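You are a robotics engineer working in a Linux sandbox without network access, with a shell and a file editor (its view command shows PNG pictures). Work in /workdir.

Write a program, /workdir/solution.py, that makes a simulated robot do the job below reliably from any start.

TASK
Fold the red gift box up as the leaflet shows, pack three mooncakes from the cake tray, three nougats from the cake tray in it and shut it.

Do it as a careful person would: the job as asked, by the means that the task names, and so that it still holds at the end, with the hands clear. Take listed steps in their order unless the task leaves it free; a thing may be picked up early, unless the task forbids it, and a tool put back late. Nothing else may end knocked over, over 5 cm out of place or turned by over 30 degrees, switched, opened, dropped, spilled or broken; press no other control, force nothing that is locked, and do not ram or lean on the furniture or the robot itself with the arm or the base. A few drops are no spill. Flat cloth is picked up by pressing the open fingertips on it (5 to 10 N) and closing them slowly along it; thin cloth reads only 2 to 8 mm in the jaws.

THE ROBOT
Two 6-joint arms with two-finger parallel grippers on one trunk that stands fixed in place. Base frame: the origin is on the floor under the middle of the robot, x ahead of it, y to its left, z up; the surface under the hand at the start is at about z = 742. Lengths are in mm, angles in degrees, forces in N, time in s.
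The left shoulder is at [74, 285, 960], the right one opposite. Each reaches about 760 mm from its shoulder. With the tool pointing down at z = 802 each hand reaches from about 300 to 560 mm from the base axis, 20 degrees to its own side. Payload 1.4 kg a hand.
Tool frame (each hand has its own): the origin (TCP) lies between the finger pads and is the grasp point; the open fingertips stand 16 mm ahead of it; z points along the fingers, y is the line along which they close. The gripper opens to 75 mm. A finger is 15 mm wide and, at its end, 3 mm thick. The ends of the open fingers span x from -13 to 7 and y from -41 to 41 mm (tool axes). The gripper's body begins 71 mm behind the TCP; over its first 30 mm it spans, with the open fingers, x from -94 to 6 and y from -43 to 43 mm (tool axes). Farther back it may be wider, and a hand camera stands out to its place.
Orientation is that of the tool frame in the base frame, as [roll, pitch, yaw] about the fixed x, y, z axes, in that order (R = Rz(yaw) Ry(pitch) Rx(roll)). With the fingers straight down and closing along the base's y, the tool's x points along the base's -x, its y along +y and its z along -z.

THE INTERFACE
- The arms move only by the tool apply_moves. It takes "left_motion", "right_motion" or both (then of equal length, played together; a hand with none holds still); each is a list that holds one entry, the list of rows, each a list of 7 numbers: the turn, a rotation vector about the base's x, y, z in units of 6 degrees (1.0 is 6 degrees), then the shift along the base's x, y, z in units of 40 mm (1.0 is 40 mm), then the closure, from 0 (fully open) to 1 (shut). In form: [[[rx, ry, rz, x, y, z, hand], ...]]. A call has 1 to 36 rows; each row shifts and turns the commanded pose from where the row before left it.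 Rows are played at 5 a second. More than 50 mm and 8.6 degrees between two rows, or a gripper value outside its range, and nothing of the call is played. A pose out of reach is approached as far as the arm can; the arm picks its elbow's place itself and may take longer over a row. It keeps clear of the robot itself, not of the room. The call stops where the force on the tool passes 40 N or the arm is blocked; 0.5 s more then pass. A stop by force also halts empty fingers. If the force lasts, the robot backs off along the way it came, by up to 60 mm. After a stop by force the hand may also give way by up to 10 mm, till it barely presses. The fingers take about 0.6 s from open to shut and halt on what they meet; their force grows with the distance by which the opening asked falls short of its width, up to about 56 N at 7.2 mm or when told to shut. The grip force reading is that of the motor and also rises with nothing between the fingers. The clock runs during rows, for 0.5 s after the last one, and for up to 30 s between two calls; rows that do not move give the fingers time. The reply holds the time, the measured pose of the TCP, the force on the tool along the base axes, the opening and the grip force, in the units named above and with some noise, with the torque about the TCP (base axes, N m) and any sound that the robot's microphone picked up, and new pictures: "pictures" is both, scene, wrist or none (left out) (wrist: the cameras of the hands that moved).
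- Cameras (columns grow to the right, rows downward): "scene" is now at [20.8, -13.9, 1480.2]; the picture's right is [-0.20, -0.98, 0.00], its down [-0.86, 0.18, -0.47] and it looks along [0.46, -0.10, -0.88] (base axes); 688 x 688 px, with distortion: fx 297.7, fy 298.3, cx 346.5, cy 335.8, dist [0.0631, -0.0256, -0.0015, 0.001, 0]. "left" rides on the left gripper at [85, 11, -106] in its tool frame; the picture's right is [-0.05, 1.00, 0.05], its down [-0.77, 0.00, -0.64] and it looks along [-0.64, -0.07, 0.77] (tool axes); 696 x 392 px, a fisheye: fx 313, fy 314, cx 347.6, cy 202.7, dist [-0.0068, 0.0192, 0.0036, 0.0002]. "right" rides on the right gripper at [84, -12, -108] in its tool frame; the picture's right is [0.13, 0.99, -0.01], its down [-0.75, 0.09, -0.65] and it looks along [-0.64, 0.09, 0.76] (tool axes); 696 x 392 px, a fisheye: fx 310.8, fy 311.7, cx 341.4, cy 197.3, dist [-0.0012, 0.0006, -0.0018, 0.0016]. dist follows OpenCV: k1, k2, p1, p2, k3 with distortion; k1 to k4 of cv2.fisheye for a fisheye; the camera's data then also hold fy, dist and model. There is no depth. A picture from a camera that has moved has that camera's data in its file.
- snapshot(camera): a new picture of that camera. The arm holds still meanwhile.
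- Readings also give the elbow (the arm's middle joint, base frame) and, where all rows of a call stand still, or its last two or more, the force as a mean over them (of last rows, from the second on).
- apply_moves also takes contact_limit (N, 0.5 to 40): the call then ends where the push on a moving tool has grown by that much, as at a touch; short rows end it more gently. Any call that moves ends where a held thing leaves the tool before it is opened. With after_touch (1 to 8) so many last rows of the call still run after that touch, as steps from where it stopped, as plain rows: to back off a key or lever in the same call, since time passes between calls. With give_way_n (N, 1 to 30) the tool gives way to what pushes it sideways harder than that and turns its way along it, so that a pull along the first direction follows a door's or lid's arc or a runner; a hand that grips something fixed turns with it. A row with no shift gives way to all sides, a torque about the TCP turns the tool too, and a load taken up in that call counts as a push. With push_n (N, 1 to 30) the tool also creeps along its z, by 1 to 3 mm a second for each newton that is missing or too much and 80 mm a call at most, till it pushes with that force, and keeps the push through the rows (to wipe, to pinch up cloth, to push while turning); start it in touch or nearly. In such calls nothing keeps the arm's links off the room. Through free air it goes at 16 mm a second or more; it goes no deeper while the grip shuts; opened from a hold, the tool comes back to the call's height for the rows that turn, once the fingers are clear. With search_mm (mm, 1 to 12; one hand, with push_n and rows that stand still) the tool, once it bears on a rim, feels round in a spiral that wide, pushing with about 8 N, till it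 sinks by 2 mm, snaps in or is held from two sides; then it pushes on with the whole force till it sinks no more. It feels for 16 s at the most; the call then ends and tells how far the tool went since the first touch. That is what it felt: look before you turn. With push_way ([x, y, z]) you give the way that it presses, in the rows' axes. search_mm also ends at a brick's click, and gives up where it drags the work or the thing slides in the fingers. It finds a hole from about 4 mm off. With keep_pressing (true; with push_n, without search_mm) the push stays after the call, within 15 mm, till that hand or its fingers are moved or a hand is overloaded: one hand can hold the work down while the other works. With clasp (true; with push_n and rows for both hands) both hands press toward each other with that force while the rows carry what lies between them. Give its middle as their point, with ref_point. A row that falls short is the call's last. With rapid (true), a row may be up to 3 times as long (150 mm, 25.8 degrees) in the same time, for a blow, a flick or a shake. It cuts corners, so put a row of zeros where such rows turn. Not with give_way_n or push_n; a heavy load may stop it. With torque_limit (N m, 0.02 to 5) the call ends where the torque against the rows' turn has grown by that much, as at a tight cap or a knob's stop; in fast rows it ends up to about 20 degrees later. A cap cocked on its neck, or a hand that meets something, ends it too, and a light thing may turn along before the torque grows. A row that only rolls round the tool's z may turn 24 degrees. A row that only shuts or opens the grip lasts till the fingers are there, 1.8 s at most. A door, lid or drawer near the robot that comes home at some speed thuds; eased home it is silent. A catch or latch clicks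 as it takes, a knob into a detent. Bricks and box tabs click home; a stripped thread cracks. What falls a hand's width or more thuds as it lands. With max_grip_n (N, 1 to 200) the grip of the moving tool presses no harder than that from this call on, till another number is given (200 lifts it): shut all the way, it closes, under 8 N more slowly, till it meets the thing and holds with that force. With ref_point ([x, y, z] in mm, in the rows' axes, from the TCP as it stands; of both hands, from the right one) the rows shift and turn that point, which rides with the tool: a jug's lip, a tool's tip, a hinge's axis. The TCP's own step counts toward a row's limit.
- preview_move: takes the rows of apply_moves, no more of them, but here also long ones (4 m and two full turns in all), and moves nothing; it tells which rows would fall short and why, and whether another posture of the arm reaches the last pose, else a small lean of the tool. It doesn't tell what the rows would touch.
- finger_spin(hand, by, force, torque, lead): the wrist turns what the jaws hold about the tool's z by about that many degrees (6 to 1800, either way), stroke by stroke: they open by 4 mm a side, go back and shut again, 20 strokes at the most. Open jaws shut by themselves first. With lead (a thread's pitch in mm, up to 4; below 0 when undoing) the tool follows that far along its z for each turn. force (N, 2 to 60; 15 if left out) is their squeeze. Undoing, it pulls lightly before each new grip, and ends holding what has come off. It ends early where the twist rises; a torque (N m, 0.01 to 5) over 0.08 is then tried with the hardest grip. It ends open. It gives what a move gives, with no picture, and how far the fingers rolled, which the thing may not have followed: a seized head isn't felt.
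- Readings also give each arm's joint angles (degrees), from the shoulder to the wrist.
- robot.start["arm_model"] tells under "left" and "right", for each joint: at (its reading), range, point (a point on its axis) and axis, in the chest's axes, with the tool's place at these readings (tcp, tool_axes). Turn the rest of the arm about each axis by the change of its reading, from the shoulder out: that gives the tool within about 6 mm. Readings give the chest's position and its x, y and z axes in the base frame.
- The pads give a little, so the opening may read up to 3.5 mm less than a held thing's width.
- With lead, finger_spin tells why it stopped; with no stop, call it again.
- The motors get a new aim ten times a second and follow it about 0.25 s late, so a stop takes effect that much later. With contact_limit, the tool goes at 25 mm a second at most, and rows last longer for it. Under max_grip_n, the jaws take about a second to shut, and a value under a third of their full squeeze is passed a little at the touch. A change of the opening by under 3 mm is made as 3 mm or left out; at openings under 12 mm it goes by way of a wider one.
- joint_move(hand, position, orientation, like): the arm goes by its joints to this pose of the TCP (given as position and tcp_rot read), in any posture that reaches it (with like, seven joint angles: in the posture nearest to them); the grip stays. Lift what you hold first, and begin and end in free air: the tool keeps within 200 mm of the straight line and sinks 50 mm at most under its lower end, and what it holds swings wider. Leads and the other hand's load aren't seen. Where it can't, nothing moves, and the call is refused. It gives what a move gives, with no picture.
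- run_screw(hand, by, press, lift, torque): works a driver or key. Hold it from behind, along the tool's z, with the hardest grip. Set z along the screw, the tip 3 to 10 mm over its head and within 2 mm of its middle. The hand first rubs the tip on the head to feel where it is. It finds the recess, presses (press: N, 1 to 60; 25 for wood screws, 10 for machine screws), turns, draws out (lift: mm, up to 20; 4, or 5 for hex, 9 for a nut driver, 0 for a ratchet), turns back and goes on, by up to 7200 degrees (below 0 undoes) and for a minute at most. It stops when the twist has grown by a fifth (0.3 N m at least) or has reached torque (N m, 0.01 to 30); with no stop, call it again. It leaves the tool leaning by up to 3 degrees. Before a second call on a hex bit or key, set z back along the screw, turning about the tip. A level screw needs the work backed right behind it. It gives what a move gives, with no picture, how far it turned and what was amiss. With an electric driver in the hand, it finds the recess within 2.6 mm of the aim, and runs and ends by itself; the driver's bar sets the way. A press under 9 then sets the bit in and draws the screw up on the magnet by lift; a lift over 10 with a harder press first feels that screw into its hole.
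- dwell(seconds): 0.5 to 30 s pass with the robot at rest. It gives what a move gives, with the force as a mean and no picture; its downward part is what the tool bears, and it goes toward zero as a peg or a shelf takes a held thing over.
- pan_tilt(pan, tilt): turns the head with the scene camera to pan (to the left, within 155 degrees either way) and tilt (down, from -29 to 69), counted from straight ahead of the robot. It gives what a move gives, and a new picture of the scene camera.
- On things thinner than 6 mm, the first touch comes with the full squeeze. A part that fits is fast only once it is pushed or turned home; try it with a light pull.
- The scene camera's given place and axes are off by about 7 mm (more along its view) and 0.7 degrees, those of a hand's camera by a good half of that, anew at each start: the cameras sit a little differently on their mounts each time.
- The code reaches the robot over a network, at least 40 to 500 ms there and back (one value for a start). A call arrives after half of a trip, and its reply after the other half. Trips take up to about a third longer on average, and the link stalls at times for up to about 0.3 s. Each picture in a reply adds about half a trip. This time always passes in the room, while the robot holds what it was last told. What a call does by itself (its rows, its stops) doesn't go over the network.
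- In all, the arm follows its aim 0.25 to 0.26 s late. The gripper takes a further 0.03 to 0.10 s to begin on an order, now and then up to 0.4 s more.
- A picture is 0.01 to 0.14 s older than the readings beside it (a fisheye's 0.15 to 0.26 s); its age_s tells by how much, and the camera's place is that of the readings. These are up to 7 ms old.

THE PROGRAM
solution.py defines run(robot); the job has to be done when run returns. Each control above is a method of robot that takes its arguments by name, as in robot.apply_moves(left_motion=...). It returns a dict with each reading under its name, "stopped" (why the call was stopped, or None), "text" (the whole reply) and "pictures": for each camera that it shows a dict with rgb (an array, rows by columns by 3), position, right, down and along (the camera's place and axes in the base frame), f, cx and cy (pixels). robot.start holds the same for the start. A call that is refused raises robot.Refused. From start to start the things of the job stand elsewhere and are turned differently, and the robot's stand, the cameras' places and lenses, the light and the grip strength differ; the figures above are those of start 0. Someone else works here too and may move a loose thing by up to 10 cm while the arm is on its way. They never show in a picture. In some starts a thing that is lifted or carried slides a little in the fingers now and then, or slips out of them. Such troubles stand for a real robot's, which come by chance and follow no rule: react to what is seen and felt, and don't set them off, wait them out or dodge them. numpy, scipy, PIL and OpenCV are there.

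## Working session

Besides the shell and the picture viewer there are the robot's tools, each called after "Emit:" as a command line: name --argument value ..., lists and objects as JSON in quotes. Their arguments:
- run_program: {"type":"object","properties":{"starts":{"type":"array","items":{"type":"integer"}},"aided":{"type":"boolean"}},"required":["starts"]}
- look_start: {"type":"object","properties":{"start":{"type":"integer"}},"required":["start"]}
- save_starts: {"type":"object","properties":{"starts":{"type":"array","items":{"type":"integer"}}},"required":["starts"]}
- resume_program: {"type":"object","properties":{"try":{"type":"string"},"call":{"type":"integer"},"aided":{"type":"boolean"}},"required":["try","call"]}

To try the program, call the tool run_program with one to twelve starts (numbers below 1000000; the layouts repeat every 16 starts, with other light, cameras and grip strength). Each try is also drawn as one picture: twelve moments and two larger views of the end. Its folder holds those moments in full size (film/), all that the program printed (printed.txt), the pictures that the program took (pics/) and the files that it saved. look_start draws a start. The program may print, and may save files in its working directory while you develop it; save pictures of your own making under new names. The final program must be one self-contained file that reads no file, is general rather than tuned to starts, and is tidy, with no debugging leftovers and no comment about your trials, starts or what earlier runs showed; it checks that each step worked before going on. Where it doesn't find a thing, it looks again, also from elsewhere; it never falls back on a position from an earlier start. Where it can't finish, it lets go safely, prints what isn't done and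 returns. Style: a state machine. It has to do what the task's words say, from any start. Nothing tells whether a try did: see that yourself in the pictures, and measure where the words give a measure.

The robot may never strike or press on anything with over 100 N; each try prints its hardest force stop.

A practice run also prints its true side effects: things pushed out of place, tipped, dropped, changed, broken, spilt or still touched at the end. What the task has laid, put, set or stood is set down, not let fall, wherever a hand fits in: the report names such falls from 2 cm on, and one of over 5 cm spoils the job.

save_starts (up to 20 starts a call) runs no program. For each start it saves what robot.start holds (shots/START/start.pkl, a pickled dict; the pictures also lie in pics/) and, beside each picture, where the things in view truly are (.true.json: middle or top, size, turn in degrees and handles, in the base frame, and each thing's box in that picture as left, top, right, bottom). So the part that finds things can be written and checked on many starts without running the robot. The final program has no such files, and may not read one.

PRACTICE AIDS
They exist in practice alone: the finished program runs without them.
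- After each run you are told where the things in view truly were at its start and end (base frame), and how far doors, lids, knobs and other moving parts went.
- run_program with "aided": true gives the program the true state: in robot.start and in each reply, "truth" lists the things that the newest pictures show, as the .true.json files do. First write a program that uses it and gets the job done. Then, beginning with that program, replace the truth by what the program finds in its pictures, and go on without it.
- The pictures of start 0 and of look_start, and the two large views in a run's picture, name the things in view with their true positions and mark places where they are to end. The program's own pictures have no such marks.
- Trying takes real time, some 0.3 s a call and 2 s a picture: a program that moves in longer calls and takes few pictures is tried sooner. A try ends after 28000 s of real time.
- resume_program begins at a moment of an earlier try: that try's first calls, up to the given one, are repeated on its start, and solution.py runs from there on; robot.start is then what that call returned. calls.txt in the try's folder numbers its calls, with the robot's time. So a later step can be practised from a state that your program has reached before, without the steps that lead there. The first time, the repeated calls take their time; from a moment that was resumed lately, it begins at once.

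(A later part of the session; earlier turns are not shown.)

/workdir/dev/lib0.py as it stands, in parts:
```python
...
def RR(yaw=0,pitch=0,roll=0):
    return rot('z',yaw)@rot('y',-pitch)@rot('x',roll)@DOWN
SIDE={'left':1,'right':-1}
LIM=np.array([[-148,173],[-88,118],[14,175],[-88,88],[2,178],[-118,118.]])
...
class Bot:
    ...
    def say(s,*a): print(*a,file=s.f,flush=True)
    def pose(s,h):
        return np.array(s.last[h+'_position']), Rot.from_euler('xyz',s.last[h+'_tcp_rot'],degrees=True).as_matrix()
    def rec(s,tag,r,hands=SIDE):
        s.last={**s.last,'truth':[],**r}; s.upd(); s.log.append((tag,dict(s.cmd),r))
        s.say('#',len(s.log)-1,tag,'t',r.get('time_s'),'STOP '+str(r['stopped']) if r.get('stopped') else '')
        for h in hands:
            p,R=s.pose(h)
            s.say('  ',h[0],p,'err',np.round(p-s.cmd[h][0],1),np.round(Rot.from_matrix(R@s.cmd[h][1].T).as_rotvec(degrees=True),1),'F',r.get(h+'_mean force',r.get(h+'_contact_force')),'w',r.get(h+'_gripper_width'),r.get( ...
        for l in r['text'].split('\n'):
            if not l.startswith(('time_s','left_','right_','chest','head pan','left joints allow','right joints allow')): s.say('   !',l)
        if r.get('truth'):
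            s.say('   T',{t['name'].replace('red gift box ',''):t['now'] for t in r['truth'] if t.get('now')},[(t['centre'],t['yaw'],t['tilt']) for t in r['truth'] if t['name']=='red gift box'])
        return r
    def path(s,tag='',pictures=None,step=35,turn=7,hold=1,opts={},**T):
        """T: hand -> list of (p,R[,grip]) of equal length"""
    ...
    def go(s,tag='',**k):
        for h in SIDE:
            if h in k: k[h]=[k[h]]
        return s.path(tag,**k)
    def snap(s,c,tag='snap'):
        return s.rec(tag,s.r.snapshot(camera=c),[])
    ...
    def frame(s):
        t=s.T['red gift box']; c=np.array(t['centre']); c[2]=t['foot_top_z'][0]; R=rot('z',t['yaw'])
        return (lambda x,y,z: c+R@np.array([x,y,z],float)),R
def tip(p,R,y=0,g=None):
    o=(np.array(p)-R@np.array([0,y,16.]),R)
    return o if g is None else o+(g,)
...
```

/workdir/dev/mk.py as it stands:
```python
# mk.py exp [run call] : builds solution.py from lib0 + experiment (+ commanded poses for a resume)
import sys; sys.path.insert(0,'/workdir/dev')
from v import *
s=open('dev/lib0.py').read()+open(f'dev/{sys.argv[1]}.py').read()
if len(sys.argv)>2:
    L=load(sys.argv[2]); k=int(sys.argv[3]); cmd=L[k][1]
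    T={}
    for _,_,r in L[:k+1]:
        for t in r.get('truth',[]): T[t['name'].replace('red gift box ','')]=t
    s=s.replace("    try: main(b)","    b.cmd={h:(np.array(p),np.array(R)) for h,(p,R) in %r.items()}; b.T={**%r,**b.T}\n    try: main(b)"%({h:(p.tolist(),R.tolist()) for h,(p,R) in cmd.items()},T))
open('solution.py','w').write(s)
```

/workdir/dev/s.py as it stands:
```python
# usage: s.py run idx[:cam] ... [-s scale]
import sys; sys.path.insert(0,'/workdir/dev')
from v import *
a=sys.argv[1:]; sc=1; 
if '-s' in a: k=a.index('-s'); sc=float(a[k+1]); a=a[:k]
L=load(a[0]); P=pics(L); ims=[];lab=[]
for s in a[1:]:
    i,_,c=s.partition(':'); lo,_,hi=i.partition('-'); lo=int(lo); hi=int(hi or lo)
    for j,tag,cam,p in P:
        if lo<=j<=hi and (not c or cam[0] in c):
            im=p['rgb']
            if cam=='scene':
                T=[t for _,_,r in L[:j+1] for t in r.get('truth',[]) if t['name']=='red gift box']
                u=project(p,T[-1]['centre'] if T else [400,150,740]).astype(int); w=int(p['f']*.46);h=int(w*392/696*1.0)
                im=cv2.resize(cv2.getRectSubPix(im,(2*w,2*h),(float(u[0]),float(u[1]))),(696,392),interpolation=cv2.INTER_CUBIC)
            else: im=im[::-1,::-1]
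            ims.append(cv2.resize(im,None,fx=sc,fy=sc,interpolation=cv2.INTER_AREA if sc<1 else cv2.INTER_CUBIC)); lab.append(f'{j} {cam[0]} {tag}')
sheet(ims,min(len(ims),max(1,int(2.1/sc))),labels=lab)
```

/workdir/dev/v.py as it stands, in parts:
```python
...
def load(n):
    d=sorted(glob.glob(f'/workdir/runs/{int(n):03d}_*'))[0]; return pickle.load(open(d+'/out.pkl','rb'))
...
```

Emit:
resume_program --try "004_start0" --call 9 --aided true

```text
start 0: the program ran to its end; ended at 72 s after 25 calls; force stops 4, the hardest at 49 N; side effects: the hand isn't clear of gift; picture: runs/005_start0/film.png
truly, at the start (base frame, mm): red gift box middle [425.0, 126.0, 744.0], turned -20.0 degrees; mooncake middle [471.0, -344.0, 756.0], turned 10.0 degrees; red gift box inside top [425.0, 128.0, 745.0], turned -20.0 degrees; mooncake middle [358.0, -272.0, 756.0], turned 133.0 degrees; mooncake middle [450.0, -170.0, 756.0], turned 145.0 degrees; nougat middle [388.0, -363.0, 756.0], turned 123.0 degrees; nougat middle [361.0, -186.0, 756.0], turned -17.0 degrees; nougat middle [459.0, -262.0, 756.0], turned 31.0 degrees; red gift box left front ear middle [265.0, 66.0, 744.0], turned to -0.0 degrees (shut 90.0, open 0.0); cake tray middle [414.0, -260.0, 749.0], turned -167.0 degrees; red gift box wall top middle [375.0, -8.0, 744.0], turned to -0.0 degrees (shut 90.0, open 0.0); red gift box inner wall middle [364.0, -35.0, 744.0], turned to -0.0 degrees (shut 90.0, open 0.0); red gift box front wall middle [385.0, 20.0, 744.0], turned to -0.0 degrees (shut 90.0, open 0.0); red gift box left side middle [305.0, 171.0, 744.0], turned to 0.0 degrees (shut 90.0, open 0.0); red gift box right front ear middle [505.0, -24.0, 744.0], turned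 to 0.0 degrees (shut 90.0, open 0.0); red gift box left back ear middle [344.0, 276.0, 744.0], turned to 0.0 degrees (shut 90.0, open 0.0)
truly, at the end (base frame, mm): red gift box middle [427.0, 125.0, 744.0], turned -21.0 degrees; mooncake middle [471.0, -344.0, 756.0], turned 10.0 degrees; red gift box inside top [428.0, 127.0, 745.0], turned -21.0 degrees; nougat middle [388.0, -363.0, 756.0], turned 123.0 degrees; red gift box front wall middle [388.0, 19.0, 744.0], turned to 0.0 degrees (shut 90.0, open 0.0); red gift box wall top middle [377.0, -9.0, 744.0], turned to 0.0 degrees (shut 90.0, open 0.0); red gift box left side middle [307.0, 170.0, 744.0], turned to -0.0 degrees (shut 90.0, open 0.0); red gift box inner wall middle [367.0, -36.0, 744.0], turned to -0.0 degrees (shut 90.0, open 0.0); red gift box right front ear middle [508.0, -25.0, 744.0], turned to 0.0 degrees (shut 90.0, open 0.0); red gift box left back ear middle [347.0, 276.0, 744.0], turned to 0.0 degrees (shut 90.0, open 0.0); red gift box right side middle [547.0, 80.0, 744.0], turned to 0.0 degrees (shut 90.0, open 0.0); red gift box left front ear middle [268.0, 65.0, 744.0], turned to 0.0 degrees (shut 90.0, open 0.0); red gift box back wall middle [467.0, 231.0, 744.0], turned to -0.0 degrees (shut 90.0, open 0.0); red gift box right back ear middle [587.0, 186.0, 744.0], turned to 0.0 degrees (shut 90.0, open 0.0); red gift box left lid wing middle [396.0, 377.0, 744.0], turned to 0.0 degrees (shut 90.0, open 0.0); red gift box lid middle [505.0, 333.0, 744.0], turned to 0.0 degrees (shut 90.0, open 0.0)
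truly, parts that move: red gift box left front ear turns from 90 (shut) to 0 (open) degrees: -0 at the start, -0 to -0 on the way, 0 at the end; red gift box wall top turns from 90 (shut) to 0 (open) degrees: -0 at the start, -0 to -0 on the way, 0 at the end; red gift box inner wall turns from 90 (shut) to 0 (open) degrees: -0 at the start, -0 to -0 on the way, -0 at the end; red gift box front wall turns from 90 (shut) to 0 (open) degrees: -0 at the start, -0 to -0 on the way, 0 at the end; red gift box left side turns from 90 (shut) to 0 (open) degrees: 0 at the start, 0 to 0 on the way, -0 at the end; red gift box right front ear turns from 90 (shut) to 0 (open) degrees: 0 at the start, 0 to 0 on the way, 0 at the end; red gift box left back ear turns from 90 (shut) to 0 (open) degrees: 0 at the start, 0 to 0 on the way, 0 at the end; red gift box back wall turns from 90 (shut) to 0 (open) degrees: -0 at the start, -0 to -0 on the way, -0 at the end
```

```bash
cd /workdir; cat runs/005*/log.txt | cut -c1-200; head -3 runs/005*/calls.txt; ls runs
```

```text
   UNREACH left [278. 192. 785.] [ 12.89742871   9.46013206 178.61497627 -47.85792781  85.44143112
  84.54759118]
# 1  t 18.1 
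   l [280.1 190.5 781.3] err [ 2.2 -1.2 -3.7] [1.5 3.2 0.2] F [-0.2, -0.9, 2.5] w 45.0 0.1
   ! left hand out of reach, approached as far as the arm can: row 3 (row 3: joint 3 at its end (1 is at the shoulder); short by 4.0 mm and 4.0 degrees)
   T {} [([425.0, 126.0, 744.0], -20.0, 0)]
   UNREACH left [280. 191. 770.] [ 13.00028496  21.79254314 178.26330943 -59.84492816  85.50725103
  84.62687729]
# 2 z0 t 18.9 
   l [280.1 190.2 779.7] err [ 0.4 -0.9  9.7] [ 1.1  3.4 -0.3] F [-1.6, 1.8, 3.6] w 45.0 0.1
   ! left hand out of reach, approached as far as the arm can: row 1 (row 1: joint 3 at its end (1 is at the shoulder); short by 10.0 mm and 3.0 degrees)
   T {} [([425.0, 126.0, 744.0], -20.0, 0)]
   UNREACH left [280. 191. 767.] [ 13.00028496  24.20230944 178.19536993 -62.18675495  85.50725103
  84.62687729]
# 3 z-3 t 19.8 
   l [281.2 190.  778.4] err [ 1.5 -1.1 11.4] [ 0.9  3.2 -0.2] F [-1.4, 0.8, 1.9] w 45.0 0.1
   ! left hand out of reach, approached as far as the arm can: row 1 (row 1: joint 3 at its end (1 is at the shoulder); short by 12.0 mm and 3.0 degrees)
   T {} [([425.0, 126.0, 744.0], -20.0, 0)]
   UNREACH left [280. 191. 765.] [ 13.00028496  25.79428603 178.13426472 -63.71762634  85.50725103
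  84.62687729]
# 4 z-5 t 20.7 
   l [282.6 190.8 776.7] err [ 2.9 -0.3 11.7] [ 0.9  2.9 -0.1] F [-1.1, -0.8, 1.4] w 45.0 0.0
   ! left hand out of reach, approached as far as the arm can: row 1 (row 1: joint 3 at its end (1 is at the shoulder); short by 12.0 mm and 3.0 degrees)
   T {} [([425.0, 126.0, 744.0], -20.0, 0)]
   UNREACH left [280. 191. 763.] [ 13.00028496  27.37208983 178.06067329 -65.22183871  85.50725103
  84.62687729]
# 5 z-7 t 21.6 
   l [283.2 189.9 775.5] err [ 3.5 -1.2 12.5] [ 0.8  2.5 -0.2] F [-0.9, -0.5, 1.8] w 45.0 0.1
   ! left hand out of reach, approached as far as the arm can: row 1 (row 1: joint 3 at its end (1 is at the shoulder); short by 12.0 mm and 3.0 degrees)
   T {} [([425.0, 126.0, 744.0], -20.0, 0)]
   UNREACH left [287. 188. 764.] [ 13.38367609  25.60021984 176.32000341 -61.73180851  85.75266565
  84.92228758]
# 6 x-158 t 22.5 
   l [286.3 189.4 771.3] err [-1.   1.1  7.3] [ 0.7  2.  -0.2] F [-0.3, 0.1, 3.5] w 45.0 0.1
   ! left hand out of reach, approached as far as the arm can: row 1 (row 1: joint 3 at its end (1 is at the shoulder); short by 7.0 mm and 2.0 degrees)
   T {} [([425.0, 126.0, 744.0], -20.0, 0)]
   UNREACH left [291. 187. 764.] [ 13.56010667  25.2393596  175.42827462 -60.48914941  85.86563978
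  85.05816696]
# 7 x-154 t 23.7 STOP stopped in row 3 (left hand): the force on the tool passed its limit at 40 N (the readings are from after the stop); the commanded pose is now the measured one
   l [290.1 188.1 765.2] err [-0.9  1.1  1.2] [-0.   0.2 -0.2] F [-4.2, 2.4, 6.24] w 45.0 0.1
   ! stops so far: 1, the hardest at 40 N
   ! stopped in row 3 (left hand): the force on the tool passed its limit at 40 N (the readings are from after the stop); the commanded pose is now the measured one
   T {} [([425.0, 126.0, 744.0], -20.0, 0)]
# 8 x-150 t 25.1 STOP stopped in row 4 (left hand): the force on the tool passed its limit at 43 N (the readings are from after the stop); the commanded pose is now the measured one
   l [289.6 187.1 764.9] err [-5.2  1.5  0.9] [-0.1  0.1 -0.3] F [-21.36, 14.92, 27.66] w 44.8 0.0
   ! stops so far: 2, the hardest at 43 N
   ! stopped in row 4 (left hand): the force on the tool passed its limit at 43 N (the readings are from after the stop); the commanded pose is now the measured one
   T {} [([425.0, 126.0, 744.0], -20.0, 0)]
# 9 x-146 t 26.3 STOP stopped in row 2 (left hand): the force on the tool passed its limit at 49 N (the readings are from after the stop); the commanded pose is now the measured one
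   l [289.8 187.2 765. ] err [-8.7  3.   1. ] [-0.4  0.5 -0.2] F [-4.5, 3.8, 6.3] w 45.0 0.1
   ! stops so far: 3, the hardest at 49 N
   ! stopped in row 2 (left hand): the force on the tool passed its limit at 49 N (the readings are from after the stop); the commanded pose is now the measured one
   T {} [([425.0, 126.0, 744.0], -20.0, 0)]
# 10 z-3 t 27.8 STOP stopped in row 4 (left hand): the force on the tool passed its limit at 44 N (the readings are from after the stop); the commanded pose is now the measured one
   l [290.  187.  764.9] err [-8.5  2.8 -2.1] [ 0.2  1.  -0.3] F [-22.58, 15.89, 24.57] w 44.8 0.1
   ! stops so far: 4, the hardest at 49 N
   ! stopped in row 4 (left hand): the force on the tool passed its limit at 44 N (the readings are from after the stop); the commanded pose is now the measured one
   T {} [([425.0, 126.0, 744.0], -20.0, 0)]
# 11 z0 t 29.4 
   l [299.4 185.2 770.7] err [0.9 1.  0.7] [-0.1 -0.1  0.1] F [-0.58, 0.72, -3.98] w 45.0 0.1
   ! stops so far: 4, the hardest at 49 N
   T {} [([427.0, 125.0, 744.0], -21.0, 0)]
# 12 z3 t 30.9 
   l [299.2 184.4 773.3] err [0.7 0.2 0.3] [-0.2 -0.2  0. ] F [0.52, 0.4, -3.63] w 45.0 0.1
   ! stops so far: 4, the hardest at 49 N
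   T {} [([427.0, 125.0, 744.0], -21.0, 0)]
# 13 z6 t 32.5 
   l [299.3 184.  776.9] err [ 0.8 -0.2  0.9] [-0.1 -0.1 -0.1] F [0.02, 0.73, -3.54] w 45.0 0.0
   ! stops so far: 4, the hardest at 49 N
   T {} [([427.0, 125.0, 744.0], -21.0, 0)]
# 14 z10 t 34.1 
   l [299.6 184.2 781. ] err [ 1.1 -0.   1. ] [-0.1 -0.1  0.1] F [-0.3, 0.03, -2.97] w 45.0 0.0
   ! stops so far: 4, the hardest at 49 N
   T {} [([427.0, 125.0, 744.0], -21.0, 0)]
# 15 a30 t 36.0 
   l [306.3 181.5 788.5] err [0.1 0.1 0.5] [-0.1 -0.1  0. ] F [0.12, 0.82, -3.54] w 45.0 0.0
   ! stops so far: 4, the hardest at 49 N
   T {} [([427.0, 125.0, 744.0], -21.0, 0)]
# 16 a45 t 38.0 
   l [313.5 178.7 798.2] err [ 1.1 -0.5  1.5] [-0.  -0.1  0.1] F [0.47, -0.24, -3.46] w 45.0 0.1
   ! stops so far: 4, the hardest at 49 N
   T {} [([427.0, 125.0, 744.0], -21.0, 0)]
# 17 a60 t 40.0 
   l [321.2 175.6 803.1] err [ 0.6 -0.6 -0.3] [-0.1 -0.1  0.1] F [0.63, 0.26, -2.46] w 45.0 0.0
   ! stops so far: 4, the hardest at 49 N
   T {} [([427.0, 125.0, 744.0], -21.0, 0)]
# 18 a75 t 42.0 
   l [329.6 173.8 807.7] err [-0.5  1.1  0.1] [-0.1 -0.1  0.1] F [0.01, 0.13, -2.4] w 45.0 0.1
   ! stops so far: 4, the hardest at 49 N
   T {} [([427.0, 125.0, 744.0], -21.0, 0)]
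# 19 a90 t 43.9 
   l [340.5 168.4 810.1] err [ 0.1 -0.6  1.1] [-0.2 -0.2  0. ] F [-1.71, 1.25, 1.54] w 45.0 0.1
   ! stops so far: 4, the hardest at 49 N
   T {} [([427.0, 125.0, 744.0], -21.0, 0)]
# 20 back t 45.9 
   l [329.3 173.4 813.6] err [ 1.6 -0.2  0.6] [-0.2 -0.2  0.3] F [1.75, -1.1, -1.96] w 45.0 0.1
   ! stops so far: 4, the hardest at 49 N
   T {} [([427.0, 125.0, 744.0], -21.0, 0)]
# 21 back t 47.9 
   l [314.9 179.1 813.4] err [1.3 0.4 0.4] [-0.  -0.1  0.4] F [1.86, -1.62, -2.3] w 45.0 0.1
   ! stops so far: 4, the hardest at 49 N
   T {} [([427.0, 125.0, 744.0], -21.0, 0)]
# 22 back t 50.5 
   l [286.4 189.5 812.2] err [ 1.   0.5 -0.8] [-0.  -0.   0.4] F [1.64, -1.47, -1.48] w 45.0 0.1
   ! stops so far: 4, the hardest at 49 N
   T {} [([427.0, 125.0, 744.0], -21.0, 0)]
# 23 dwell t 71.2 
   l [286.4 189.5 812.2] err [ 1.   0.5 -0.8] [-0.  -0.   0.4] F [1.61, -1.42, -1.62] w 45.0 0.0
   r [414.7  64.1 766.8] err [ 1.2 -1.2 16.8] [-0.2 -0.3 -0.3] F [-1.03, -1.06, -0.05] w 0.0 39.1
   ! stops so far: 4, the hardest at 49 N
   T {} [([427.0, 125.0, 744.0], -21.0, 0)]
# 24 snap t None 
   ! taken
   T {} [([427.0, 125.0, 744.0], -21.0, 0)]
# 25 snap t None 
   ! taken
   T {} [([427.0, 125.0, 744.0], -21.0, 0)]
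1 3.0 s apply_moves
2 5.7 s apply_moves
3 7.6 s apply_moves
002_start0
003_start0
004_start0
005_start0
```

```bash
cd /workdir; python3 - <<'EOF'
s=open('dev/lib0.py').read()
a=s.index("        s.say('#',len"); b=s.index("        return r\n    def path")
s=s[:a]+'''        f=lambda v,n=1:' '.join('%.*f'%(n,x) for x in v)
        o='#%d %s'%(len(s.log)-1,tag)+(' STOP '+str(r['stopped'])[:150] if r.get('stopped') else '')
        for h in hands:
            p,R=s.pose(h)
            o+=' |%s %s e %s r %s F %s w %s/%.0f'%(h[0],f(p),f(p-s.cmd[h][0]),f(Rot.from_matrix(R@s.cmd[h][1].T).as_rotvec(degrees=True)),f(r.get(h+'_mean force',r.get(h+'_contact_force')),0),r.get(h+'_gripper_width'),r.get(h+'_grasp_force'))
        for l in r['text'].split('\\n'):
            if not l.startswith(('time_s','left_','right_','chest','head pan','left joints allow','right joints allow','stop','taken')): o+=' !'+l
        if r.get('truth'):
            ab=lambda n:{'lid':'lid'}.get(n,''.join(w[0] for w in n.split()))
            o+=' T '+' '.join('%s=%.0f'%(ab(t['name'][13:]),t['now']) for t in r['truth'] if t.get('now'))
            bx=[(t['centre'],t['yaw'],t['tilt']) for t in r['truth'] if t['name']=='red gift box']
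            if bx and bx!=getattr(s,'bx',0): s.bx=bx; o+=' box %s'%(bx[0],)
        s.say(o)
'''+s[b:]
open('dev/lib0.py','w').write(s)
EOF
cat > dev/e2.py <<'EOF'
def main(b):
    P0,RB=b.frame()
    off=np.array([3,8,0.])
    PL=lambda *a:P0(*a)-off
    # tool +y points to box -x ; A is the finger at -y
    def A(x,z,roll,w): return tip(PL(x,-20,z),RR(69.6,0,roll),-w/2,1-w/75)
    b.go(left=A(-87,100,0,75))
    b.go(left=A(-87,15,0,75),pictures='wrist')
    b.go('touch',left=A(-87,-10,0,75),step=1.5,opts=dict(contact_limit=4),pictures='wrist')
    z0=b.pose('left')[0][2]-16-742; b.say('z0',z0)
    b.go('press',left=A(-87,z0-2,-1.5,75),hold=3,pictures='wrist')
    for w in (70,66,62): b.go('close',left=A(-87,z0-2,-1.5,w),hold=3,pictures='wrist')
    for roll,w in ((2,62),(5,58),(9,58),(15,54),(20,48),(25,40)): b.go('roll',left=A(-87-(62-w)/3,z0-2,roll,w),hold=3,pictures='wrist')
EOF
python3 dev/mk.py e2
```

```text
(no output)
```

Emit:
run_program --starts '[0]' --aided true

```text
start 0: the program ran to its end; ended at 23 s after 13 calls; force stops 0; side effects: gift is still touched; picture: runs/006_start0/film.png
truly, at the start (base frame, mm): red gift box middle [425.0, 126.0, 744.0], turned -20.0 degrees; mooncake middle [471.0, -344.0, 756.0], turned 10.0 degrees; red gift box inside top [425.0, 128.0, 745.0], turned -20.0 degrees; mooncake middle [358.0, -272.0, 756.0], turned 133.0 degrees; mooncake middle [450.0, -170.0, 756.0], turned 145.0 degrees; nougat middle [388.0, -363.0, 756.0], turned 123.0 degrees; nougat middle [361.0, -186.0, 756.0], turned -17.0 degrees; nougat middle [459.0, -262.0, 756.0], turned 31.0 degrees; red gift box left front ear middle [265.0, 66.0, 744.0], turned to -0.0 degrees (shut 90.0, open 0.0); cake tray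 middle [414.0, -260.0, 749.0], turned -167.0 degrees; red gift box wall top middle [375.0, -8.0, 744.0], turned to -0.0 degrees (shut 90.0, open 0.0); red gift box inner wall middle [364.0, -35.0, 744.0], turned to -0.0 degrees (shut 90.0, open 0.0); red gift box front wall middle [385.0, 20.0, 744.0], turned to -0.0 degrees (shut 90.0, open 0.0); red gift box left side middle [305.0, 171.0, 744.0], turned to 0.0 degrees (shut 90.0, open 0.0); red gift box right front ear middle [505.0, -24.0, 744.0], turned to 0.0 degrees (shut 90.0, open 0.0); red gift box left back ear middle [344.0, 276.0, 744.0], turned to 0.0 degrees (shut 90.0, open 0.0)
truly, at the end (base frame, mm): red gift box middle [424.0, 126.0, 744.0], turned -21.0 degrees; mooncake middle [471.0, -344.0, 756.0], turned 10.0 degrees; red gift box inside top [424.0, 127.0, 745.0], turned -21.0 degrees; mooncake middle [358.0, -272.0, 756.0], turned 133.0 degrees; mooncake middle [450.0, -170.0, 756.0], turned 145.0 degrees; nougat middle [388.0, -363.0, 756.0], turned 123.0 degrees; nougat middle [361.0, -186.0, 756.0], turned -17.0 degrees; nougat middle [459.0, -262.0, 756.0], turned 31.0 degrees; red gift box left side middle [304.0, 171.0, 744.0], turned to 0.9 degrees (shut 90.0, open 0.0); red gift box left front ear middle [264.0, 66.0, 744.0], turned to 0.0 degrees (shut 90.0, open 0.0); red gift box front wall middle [384.0, 20.0, 744.0], turned to 0.0 degrees (shut 90.0, open 0.0); red gift box left back ear middle [344.0, 276.0, 744.0], turned to 0.0 degrees (shut 90.0, open 0.0); red gift box wall top middle [373.0, -8.0, 744.0], turned to -0.0 degrees (shut 90.0, open 0.0); red gift box inner wall middle [363.0, -36.0, 744.0], turned to -0.0 degrees (shut 90.0, open 0.0); red gift box back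 wall middle [464.0, 232.0, 744.0], turned to 0.0 degrees (shut 90.0, open 0.0); cake tray middle [414.0, -260.0, 749.0], turned -167.0 degrees
truly, parts that move: red gift box left front ear turns from 90 (shut) to 0 (open) degrees: -0 at the start, -0 to -0 on the way, 0 at the end; red gift box wall top turns from 90 (shut) to 0 (open) degrees: -0 at the start, -0 to -0 on the way, -0 at the end; red gift box inner wall turns from 90 (shut) to 0 (open) degrees: -0 at the start, -0 to -0 on the way, -0 at the end; red gift box front wall turns from 90 (shut) to 0 (open) degrees: -0 at the start, -0 to -0 on the way, 0 at the end; red gift box left side turns from 90 (shut) to 0 (open) degrees: 0 at the start, 0 to 1.4 on the way, 0.9 at the end; red gift box right front ear turns from 90 (shut) to 0 (open) degrees: 0 at the start, 0 to 0 on the way, 0 at the end; red gift box left back ear turns from 90 (shut) to 0 (open) degrees: 0 at the start, 0 to 0 on the way, 0 at the end; red gift box back wall turns from 90 (shut) to 0 (open) degrees: -0 at the start, -0 to -0 on the way, 0 at the end
```

```bash
cd /workdir; cat runs/006*/log.txt | cut -c1-300; python3 dev/s.py 6 3 5 7-13 -s 0.7
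```

```text
#1  |l 296.0 143.2 859.2 e -2.3 1.2 1.2 r 0.3 0.4 0.0 F -3 1 -0 w 75.0/0 T  box ([425.0, 126.0, 744.0], -20.0, 0)
#2  |l 297.7 142.0 773.3 e -0.6 -0.0 0.3 r 0.2 0.2 0.0 F -0 -1 2 w 75.0/0 T 
#3 touch STOP stopped in row 12 (left hand): the force on the tool changed by as much as was asked; the commanded pose now lies on the row's line, as far along as t |l 298.2 141.4 758.5 e -0.1 -0.6 10.5 r 0.2 0.2 0.1 F -1 -0 2 w 75.0/0 T 
z0 0.5
#4 press |l 296.9 141.5 758.2 e -1.0 -0.7 2.7 r -0.6 0.0 0.0 F 3 -0 9 w 74.9/0 T 
#5 close |l 296.0 141.7 757.5 e -4.2 0.4 1.9 r -0.3 0.9 -0.0 F -3 2 8 w 69.9/0 T 
#6 close |l 297.1 141.3 757.6 e -5.0 0.7 2.0 r -0.3 0.7 -0.0 F -3 2 8 w 65.9/0 T  box ([424.0, 126.0, 744.0], -21.0, 0)
#7 close |l 299.3 140.6 758.0 e -4.7 0.7 2.3 r -0.3 0.7 -0.1 F -3 2 4 w 62.1/1 T ls=0 box ([426.0, 126.0, 744.0], -20.0, 0)
#8 roll |l 300.6 140.8 759.6 e -4.3 1.2 2.0 r -0.5 0.8 -0.1 F -3 2 9 w 61.8/0 T ls=1 box ([427.0, 126.0, 744.0], -20.0, 0)
#9 roll |l 301.3 139.6 761.5 e -5.1 0.6 2.5 r -0.4 0.6 -0.3 F -2 2 8 w 57.8/0 T ls=1 box ([426.0, 126.0, 744.0], -20.0, 0)
#10 roll |l 302.7 139.4 764.3 e -5.0 0.9 3.5 r -0.3 0.7 -0.3 F -2 2 8 w 57.6/0 T ls=1
#11 roll |l 305.3 138.1 767.7 e -5.0 0.6 4.8 r -0.2 0.8 -0.4 F -1 1 7 w 53.4/0 T ls=1
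#12 roll |l 307.6 137.1 769.2 e -5.4 0.6 5.5 r -0.1 0.9 -0.2 F -1 2 9 w 48.3/0 T ls=1 box ([425.0, 126.0, 744.0], -21.0, 0)
#13 roll |l 310.3 135.9 770.0 e -5.6 0.5 6.5 r -0.3 1.2 -0.2 F -1 2 9 w 40.0/0 T ls=1 box ([424.0, 126.0, 744.0], -21.0, 0)
```

View /workdir/tmp/a.png

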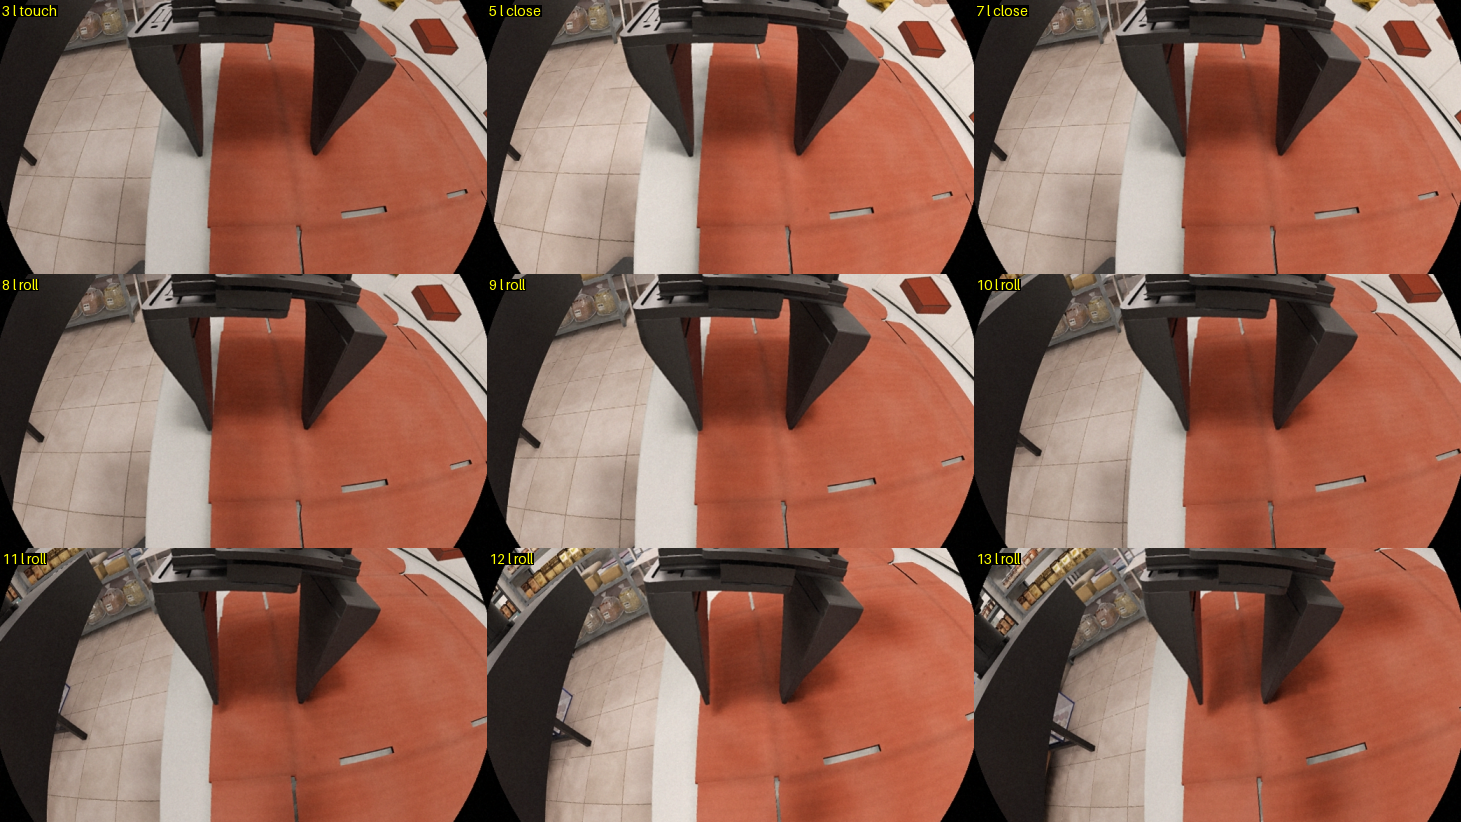

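```bash
cd /workdir; python3 -c "
import sys; sys.path.insert(0,'dev')
from v import *
print(load(6)[3][2]['stopped'])"
cat > dev/e2.py <<'EOF'
def main(b):
  for dz,r0,dr,w0 in [(5,-1.5,3,63),(5,-2.5,2,63),(8,-2,3,60),(8,-1,1.5,63)]:
    P0,RB=b.frame()
    off=np.array([2,8,0.])
    PL=lambda *a:P0(*a)-off
    def B(x,z,roll,w): # x of finger B, z of finger A
        return tip(PL(x+w*np.cos(np.radians(roll)),-20,z),RR(69.6,0,roll),-w/2,1-w/75)
    b.go(left=B(-160,15,0,75))
    z0=0.5
    b.go('press',left=B(-160,z0-dz,r0,75),hold=3,step=4,pictures='wrist')
    b.path('close',left=[B(-160+(75-w)/2,z0-dz,r0,w) for w in range(72,w0-1,-3)],hold=1,pictures='wrist')
    x=-160+(75-w0)/2
    b.path('roll',left=[B(x+i*1.,z0-dz,r0+dr*i,w0-3.01*i) for i in range(1,4)],hold=1,pictures='wrist')
    if b.T['left side']['now']>4: break
    b.go(left=B(-160,15,10,75),pictures='wrist')
EOF
python3 dev/mk.py e2 6 2
```

```text
stopped in row 12 (left hand): the force on the tool changed by as much as was asked; the commanded pose now lies on the row's line, as far along as the tool got
```

Emit:
resume_program --try "006_start0" --call 2 --aided true

```text
start 0: the program ran to its end; ended at 12 s after 4 calls; force stops 0; side effects: gift is still touched; gift left side is still touched; picture: runs/007_start0/film.png
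truly, at the start (base frame, mm): red gift box middle [425.0, 126.0, 744.0], turned -20.0 degrees; mooncake middle [471.0, -344.0, 756.0], turned 10.0 degrees; red gift box inside top [425.0, 128.0, 745.0], turned -20.0 degrees; mooncake middle [358.0, -272.0, 756.0], turned 133.0 degrees; mooncake middle [450.0, -170.0, 756.0], turned 145.0 degrees; nougat middle [388.0, -363.0, 756.0], turned 123.0 degrees; nougat middle [361.0, -186.0, 756.0], turned -17.0 degrees; nougat middle [459.0, -262.0, 756.0], turned 31.0 degrees; red gift box left front ear middle [265.0, 66.0, 744.0], turned to -0.0 degrees (shut 90.0, open 0.0); cake tray middle [414.0, -260.0, 749.0], turned -167.0 degrees; red gift box wall top middle [375.0, -8.0, 744.0], turned to -0.0 degrees (shut 90.0, open 0.0); red gift box inner wall middle [364.0, -35.0, 744.0], turned to -0.0 degrees (shut 90.0, open 0.0); red gift box front wall middle [385.0, 20.0, 744.0], turned to -0.0 degrees (shut 90.0, open 0.0); red gift box left side middle [305.0, 171.0, 744.0], turned to 0.0 degrees (shut 90.0, open 0.0); red gift box right front ear middle [505.0, -24.0, 744.0], turned to 0.0 degrees (shut 90.0, open 0.0); red gift box left back ear middle [344.0, 276.0, 744.0], turned to 0.0 degrees (shut 90.0, open 0.0)
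truly, at the end (base frame, mm): red gift box middle [425.0, 126.0, 744.0], turned -20.0 degrees; mooncake middle [471.0, -344.0, 756.0], turned 10.0 degrees; red gift box inside top [426.0, 127.0, 745.0], turned -20.0 degrees; mooncake middle [358.0, -272.0, 756.0], turned 133.0 degrees; mooncake middle [450.0, -170.0, 756.0], turned 145.0 degrees; nougat middle [388.0, -363.0, 756.0], turned 123.0 degrees; nougat middle [361.0, -186.0, 756.0], turned -17.0 degrees; nougat middle [459.0, -262.0, 756.0], turned 31.0 degrees; red gift box left side middle [305.0, 170.0, 749.0], turned to 10.3 degrees (shut 90.0, open 0.0); red gift box left front ear middle [266.0, 65.0, 749.0], turned to 0.0 degrees (shut 90.0, open 0.0); red gift box left back ear middle [345.0, 276.0, 749.0], turned to 0.0 degrees (shut 90.0, open 0.0); red gift box front wall middle [386.0, 20.0, 744.0], turned to 0.0 degrees (shut 90.0, open 0.0); red gift box wall top middle [375.0, -8.0, 744.0], turned to -0.0 degrees (shut 90.0, open 0.0); red gift box inner wall middle [365.0, -36.0, 744.0], turned to -0.0 degrees (shut 90.0, open 0.0); red gift box back wall middle [465.0, 232.0, 744.0], turned to 0.1 degrees (shut 90.0, open 0.0); cake tray middle [414.0, -260.0, 749.0], turned -167.0 degrees
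truly, parts that move: red gift box left front ear turns from 90 (shut) to 0 (open) degrees: -0 at the start, -0 to -0 on the way, 0 at the end; red gift box wall top turns from 90 (shut) to 0 (open) degrees: -0 at the start, -0 to -0 on the way, -0 at the end; red gift box inner wall turns from 90 (shut) to 0 (open) degrees: -0 at the start, -0 to -0 on the way, -0 at the end; red gift box front wall turns from 90 (shut) to 0 (open) degrees: -0 at the start, -0 to -0 on the way, 0 at the end; red gift box left side turns from 90 (shut) to 0 (open) degrees: 0 at the start, 0 to 10.3 on the way, 10.3 at the end; red gift box right front ear turns from 90 (shut) to 0 (open) degrees: 0 at the start, 0 to 0 on the way, 0 at the end; red gift box left back ear turns from 90 (shut) to 0 (open) degrees: 0 at the start, 0 to 0 on the way, 0 at the end; red gift box back wall turns from 90 (shut) to 0 (open) degrees: -0 at the start, -0 to 0.1 on the way, 0.1 at the end
```

```bash
cd /workdir; cat runs/007*/log.txt | cut -c1-300
```

```text
#1  |l 301.2 140.9 772.7 e 0.1 -0.4 -0.3 r 0.2 0.2 0.1 F -3 -0 0 w 75.0/0 T  box ([425.0, 126.0, 744.0], -20.0, 0)
#2 press |l 299.2 140.9 756.9 e -1.5 -0.6 4.4 r -0.4 0.8 -0.1 F 3 2 19 w 74.9/0 T 
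#3 close |l 297.3 141.3 756.9 e -3.4 -0.2 4.2 r -0.5 1.3 -0.6 F -2 5 21 w 65.3/15 T ls=0 box ([423.0, 126.0, 744.0], -21.0, 0)
#4 roll |l 297.8 140.6 762.7 e -3.6 -0.5 5.8 r -0.6 1.1 -0.9 F -4 4 16 w 56.3/13 T ls=10 bw=0 box ([425.0, 126.0, 744.0], -20.0, 0)
```

```bash
cd /workdir; cat > dev/e2.py <<'EOF'
def main(b):
    P0,RB=b.frame()
    off=np.array([2,8,0.])
    PL=lambda *a:P0(*a)-off
    def A(x,z,roll,w): return tip(PL(x,-20,z),RR(69.6,0,roll),-w/2,1-w/75)
    b.path('roll',left=[A(-96,-3.5,r,54) for r in (12,17,22,27,32)],hold=1,pictures='wrist')
    b.go('open',left=A(-96,-1,32,66),hold=4,pictures='wrist')
    b.rec('dwell',b.r.dwell(seconds=10),[]); b.snap('left')
    b.go('up',left=A(-92,8,0,75),hold=1,pictures='wrist')
    b.go('dn',left=A(-92,-2,6,75),hold=1,pictures='wrist')
    for w in (55,45,35,25,15,8,0):
        b.go('close',left=A(-96,-2,12,w),hold=3,pictures='wrist',opts=dict(max_grip_n=20))
    b.go('open',left=A(-96,-1,12,60),hold=4,pictures='wrist')
    b.rec('dwell',b.r.dwell(seconds=3),[]); b.snap('left')
    b.rec('dwell',b.r.dwell(seconds=20),[]); b.snap('left')
    def G(a,w,r=15):
        R=RR(69.6,0,a-90); return tip(PL(-101.5,-20,0)-R[:,2]*r,R,0,1-w/75)
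    for a in (90,100,110,120,130):
        P0,RB=b.frame()
        b.go(left=G(80,50)); b.go(left=G(80,0),hold=5)
        b.path('bend%d'%a,left=[G(t,0) for t in range(85,a+1,5)],hold=1,pictures='wrist')
        b.go('open',left=G(a-10,35),hold=2)
        b.go('open',left=G(80,60),hold=2,pictures='wrist')
EOF
python3 dev/mk.py e2 7 4; cat runs/007*/calls.txt
```

```text
1 2.8 s apply_moves
2 4.3 s apply_moves
3 5.5 s apply_moves
4 8.0 s apply_moves
5 9.7 s apply_moves
6 11.3 s apply_moves
```

Emit:
resume_program --try "007_start0" --call 6 --aided true

```text
start 0: the program ran to its end; ended at 125 s after 43 calls; force stops 0; side effects: none; picture: runs/008_start0/film.png
truly, at the start (base frame, mm): red gift box middle [425.0, 126.0, 744.0], turned -20.0 degrees; mooncake middle [471.0, -344.0, 756.0], turned 10.0 degrees; red gift box inside top [425.0, 128.0, 745.0], turned -20.0 degrees; mooncake middle [358.0, -272.0, 756.0], turned 133.0 degrees; mooncake middle [450.0, -170.0, 756.0], turned 145.0 degrees; nougat middle [388.0, -363.0, 756.0], turned 123.0 degrees; nougat middle [361.0, -186.0, 756.0], turned -17.0 degrees; nougat middle [459.0, -262.0, 756.0], turned 31.0 degrees; red gift box left front ear middle [265.0, 66.0, 744.0], turned to -0.0 degrees (shut 90.0, open 0.0); cake tray middle [414.0, -260.0, 749.0], turned -167.0 degrees; red gift box wall top middle [375.0, -8.0, 744.0], turned to -0.0 degrees (shut 90.0, open 0.0); red gift box inner wall middle [364.0, -35.0, 744.0], turned to -0.0 degrees (shut 90.0, open 0.0); red gift box front wall middle [385.0, 20.0, 744.0], turned to -0.0 degrees (shut 90.0, open 0.0); red gift box left side middle [305.0, 171.0, 744.0], turned to 0.0 degrees (shut 90.0, open 0.0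); red gift box right front ear middle [505.0, -24.0, 744.0], turned to 0.0 degrees (shut 90.0, open 0.0); red gift box left back ear middle [344.0, 276.0, 744.0], turned to 0.0 degrees (shut 90.0, open 0.0)
truly, at the end (base frame, mm): red gift box middle [425.0, 124.0, 744.0], turned -20.0 degrees; mooncake middle [471.0, -344.0, 756.0], turned 10.0 degrees; red gift box inside top [425.0, 126.0, 745.0], turned -20.0 degrees; mooncake middle [358.0, -272.0, 756.0], turned 133.0 degrees; mooncake middle [450.0, -170.0, 756.0], turned 145.0 degrees; nougat middle [388.0, -363.0, 756.0], turned 123.0 degrees; nougat middle [361.0, -186.0, 756.0], turned -17.0 degrees; nougat middle [459.0, -262.0, 756.0], turned 31.0 degrees; red gift box left side middle [305.0, 168.0, 747.0], turned to 7.8 degrees (shut 90.0, open 0.0); red gift box left front ear middle [266.0, 63.0, 747.0], turned to -0.0 degrees (shut 90.0, open 0.0); red gift box left back ear middle [343.0, 274.0, 747.0], turned to 0.0 degrees (shut 90.0, open 0.0); red gift box front wall middle [386.0, 18.0, 744.0], turned to 0.0 degrees (shut 90.0, open 0.0); red gift box wall top middle [376.0, -10.0, 744.0], turned to -0.0 degrees (shut 90.0, open 0.0); red gift box back wall middle [464.0, 231.0, 744.0], turned to -0.0 degrees (shut 90.0, open 0.0); red gift box inner wall middle [365.0, -38.0, 744.0], turned to -0.0 degrees (shut 90.0, open 0.0); cake tray middle [414.0, -260.0, 749.0], turned -167.0 degrees
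truly, parts that move: red gift box left front ear turns from 90 (shut) to 0 (open) degrees: -0 at the start, -0 to -0 on the way, -0 at the end; red gift box wall top turns from 90 (shut) to 0 (open) degrees: -0 at the start, -0 to -0 on the way, -0 at the end; red gift box inner wall turns from 90 (shut) to 0 (open) degrees: -0 at the start, -0 to -0 on the way, -0 at the end; red gift box front wall turns from 90 (shut) to 0 (open) degrees: -0 at the start, -0 to -0 on the way, 0 at the end; red gift box left side turns from 90 (shut) to 0 (open) degrees: 0 at the start, 0 to 10.3 on the way, 7.8 at the end; red gift box right front ear turns from 90 (shut) to 0 (open) degrees: 0 at the start, 0 to 0 on the way, 0 at the end; red gift box left back ear turns from 90 (shut) to 0 (open) degrees: 0 at the start, 0 to 0 on the way, 0 at the end; red gift box back wall turns from 90 (shut) to 0 (open) degrees: -0 at the start, -0 to 0.1 on the way, -0 at the end
```

```bash
cd /workdir; cat runs/008*/log.txt | cut -c1-300;  python3 dev/s.py 8 1 2 8 11 13 14 21 41 43 -s 0.7
```

```text
#1 roll |l 306.8 136.7 776.3 e -5.6 -0.4 9.9 r -0.2 2.0 -0.2 F 0 1 11 w 53.9/0 T ls=8 bw=0 box ([425.0, 126.0, 744.0], -20.0, 0)
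#2 open |l 301.8 138.6 779.4 e -5.9 -0.2 7.3 r -0.5 1.8 0.2 F 5 -0 9 w 65.4/0 T ls=8 bw=0
#3 dwell T ls=8 bw=0
#4 snap T ls=8 bw=0
#5 up |l 294.8 142.7 766.1 e 0.2 -1.0 0.1 r -0.2 0.2 0.1 F 3 -1 -1 w 74.6/0 T ls=8 box ([426.0, 126.0, 744.0], -20.0, 0)
#6 dn |l 296.2 141.6 762.6 e -0.1 -1.5 2.8 r -0.3 0.1 0.1 F -3 2 9 w 74.2/0 T ls=8
#7 close |l 302.9 139.0 765.2 e -1.0 -1.3 3.8 r -0.7 0.2 0.0 F 1 2 13 w 55.0/0 T ls=8 box ([424.0, 126.0, 744.0], -20.0, 0)
#8 close |l 306.5 137.6 764.3 e -1.9 -1.0 4.0 r -0.7 0.4 0.1 F 0 2 12 w 44.5/0 T ls=8 box ([422.0, 126.0, 744.0], -21.0, 0)
#9 close |l 310.2 135.8 763.6 e -2.8 -1.0 4.3 r -0.4 0.8 0.2 F -0 2 12 w 34.7/0 T ls=8 box ([421.0, 126.0, 744.0], -21.0, 0)
#10 close |l 313.7 134.8 762.6 e -3.9 -0.3 4.4 r -0.3 1.1 0.2 F -1 2 12 w 25.1/0 T ls=8
#11 close |l 317.7 133.5 761.7 e -4.5 0.1 4.5 r -0.3 1.1 0.3 F -1 1 11 w 14.6/0 T ls=8 box ([420.0, 126.0, 744.0], -21.0, 0)
#12 close |l 318.7 133.0 761.6 e -6.7 0.8 5.1 r -0.2 1.6 0.2 F -1 1 10 w 10.6/0 T ls=8 box ([419.0, 126.0, 744.0], -21.0, 0)
#13 close |l 321.8 131.1 760.2 e -7.3 0.2 4.5 r -0.2 1.8 0.2 F -3 2 8 w 0.0/19 T ls=8 box ([417.0, 126.0, 744.0], -21.0, 0)
#14 open |l 295.9 141.4 767.2 e -5.7 0.3 4.3 r -0.3 1.6 -0.1 F 1 -1 3 w 59.7/0 T ls=8 box ([418.0, 126.0, 744.0], -21.0, 0)
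#15 dwell T ls=8
#16 snap T ls=8
#17 dwell T ls=8
#18 snap T ls=8
#19  |l 309.3 137.6 774.2 e 0.3 0.0 1.7 r -0.1 0.3 -0.1 F 2 -2 -0 w 49.6/0 T ls=8
#20  |l 309.4 137.9 773.6 e 0.4 0.3 1.1 r -0.2 0.1 0.0 F -0 -0 0 w 0.0/15 T ls=8
#21 bend90 |l 314.0 136.9 774.0 e -0.1 1.2 1.0 r -0.0 -0.1 0.1 F -3 0 1 w 0.0/14 T ls=8
#22 open |l 307.7 138.1 772.9 e -1.3 0.5 0.4 r -0.2 0.4 -0.0 F 2 -1 -2 w 35.0/0 T ls=8
#23 open |l 307.4 138.1 773.1 e -1.6 0.5 0.6 r -0.3 0.0 -0.1 F 1 -0 -2 w 60.0/0 T ls=8
#24  |l 307.4 138.2 773.1 e -1.6 0.6 0.6 r -0.1 -0.1 -0.1 F 1 -0 -1 w 51.2/0 T ls=8
#25  |l 308.3 138.0 773.2 e -0.7 0.4 0.7 r -0.2 -0.0 0.2 F 0 -0 -0 w 0.6/0 T ls=8
#26 bend100 |l 318.5 134.3 774.1 e -0.6 0.5 1.6 r -0.0 -0.1 0.3 F -0 -1 -1 w 0.6/0 T ls=8
#27 open |l 313.6 136.3 772.8 e -0.5 0.6 -0.2 r -0.0 0.2 -0.0 F 2 -1 -1 w 34.7/0 T ls=8
#28 open |l 308.7 137.3 773.4 e -0.3 -0.3 0.9 r -0.2 0.2 0.1 F 3 -0 -2 w 59.7/0 T ls=8
#29  |l 308.8 137.7 773.2 e -0.2 0.1 0.7 r -0.2 0.3 0.2 F -0 0 0 w 49.8/0 T ls=8
#30  |l 309.1 137.8 773.4 e 0.1 0.2 0.9 r -0.1 0.3 0.2 F -0 0 0 w 0.0/14 T ls=8
#31 bend110 |l 323.7 132.7 771.0 e -0.3 0.7 -0.1 r -0.1 -0.1 0.2 F -3 1 0 w 0.0/14 T ls=8
#32 open |l 317.8 133.2 772.7 e -1.3 -0.6 0.2 r 0.1 0.3 0.1 F 3 -0 -2 w 35.0/0 T ls=8
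#33 open |l 307.5 137.7 772.6 e -1.5 0.1 0.1 r -0.2 0.3 -0.1 F 2 -0 -1 w 60.0/0 T ls=8
#34  |l 308.3 137.9 772.8 e -0.7 0.3 0.3 r -0.3 0.1 0.0 F -0 0 -0 w 49.9/0 T ls=8
#35  |l 308.5 137.9 772.8 e -0.5 0.3 0.3 r -0.1 0.1 0.2 F -0 0 0 w 0.0/11 T ls=8
#36 bend120 |l 327.8 131.5 769.1 e -0.8 1.2 0.3 r -0.0 -0.1 0.0 F -3 1 2 w 0.0/10 T ls=8
#37 open |l 322.2 132.5 769.9 e -1.8 0.5 -1.2 r -0.0 0.4 -0.1 F 2 -1 -1 w 35.0/0 T ls=8 box ([419.0, 126.0, 744.0], -21.0, 0)
#38 open |l 307.2 137.3 773.3 e -1.8 -0.3 0.8 r -0.2 0.4 0.1 F 2 -0 -2 w 60.0/0 T ls=8 box ([420.0, 125.0, 744.0], -21.0, 0)
#39  |l 310.0 136.8 772.8 e -1.0 0.2 0.3 r 0.0 0.1 0.2 F 0 1 -0 w 49.9/0 T ls=8
#40  |l 310.6 137.7 772.9 e -0.4 1.1 0.4 r 0.0 0.1 0.1 F -1 0 0 w 0.0/43 T ls=8
#41 bend130 |l 334.7 128.1 767.7 e -0.1 0.3 2.0 r -0.0 -0.1 -0.1 F -4 1 1 w 0.0/43 T ls=8
#42 open |l 324.9 131.5 772.0 e -5.7 2.2 3.2 r 0.1 1.4 -0.0 F 3 -1 -0 w 34.9/0 T ls=8 box ([422.0, 125.0, 744.0], -20.0, 0)
#43 open |l 309.3 136.4 772.1 e -1.7 -0.2 -0.4 r 0.0 0.4 0.1 F 2 0 -1 w 59.8/0 T ls=8 box ([425.0, 124.0, 744.0], -20.0, 0)
```

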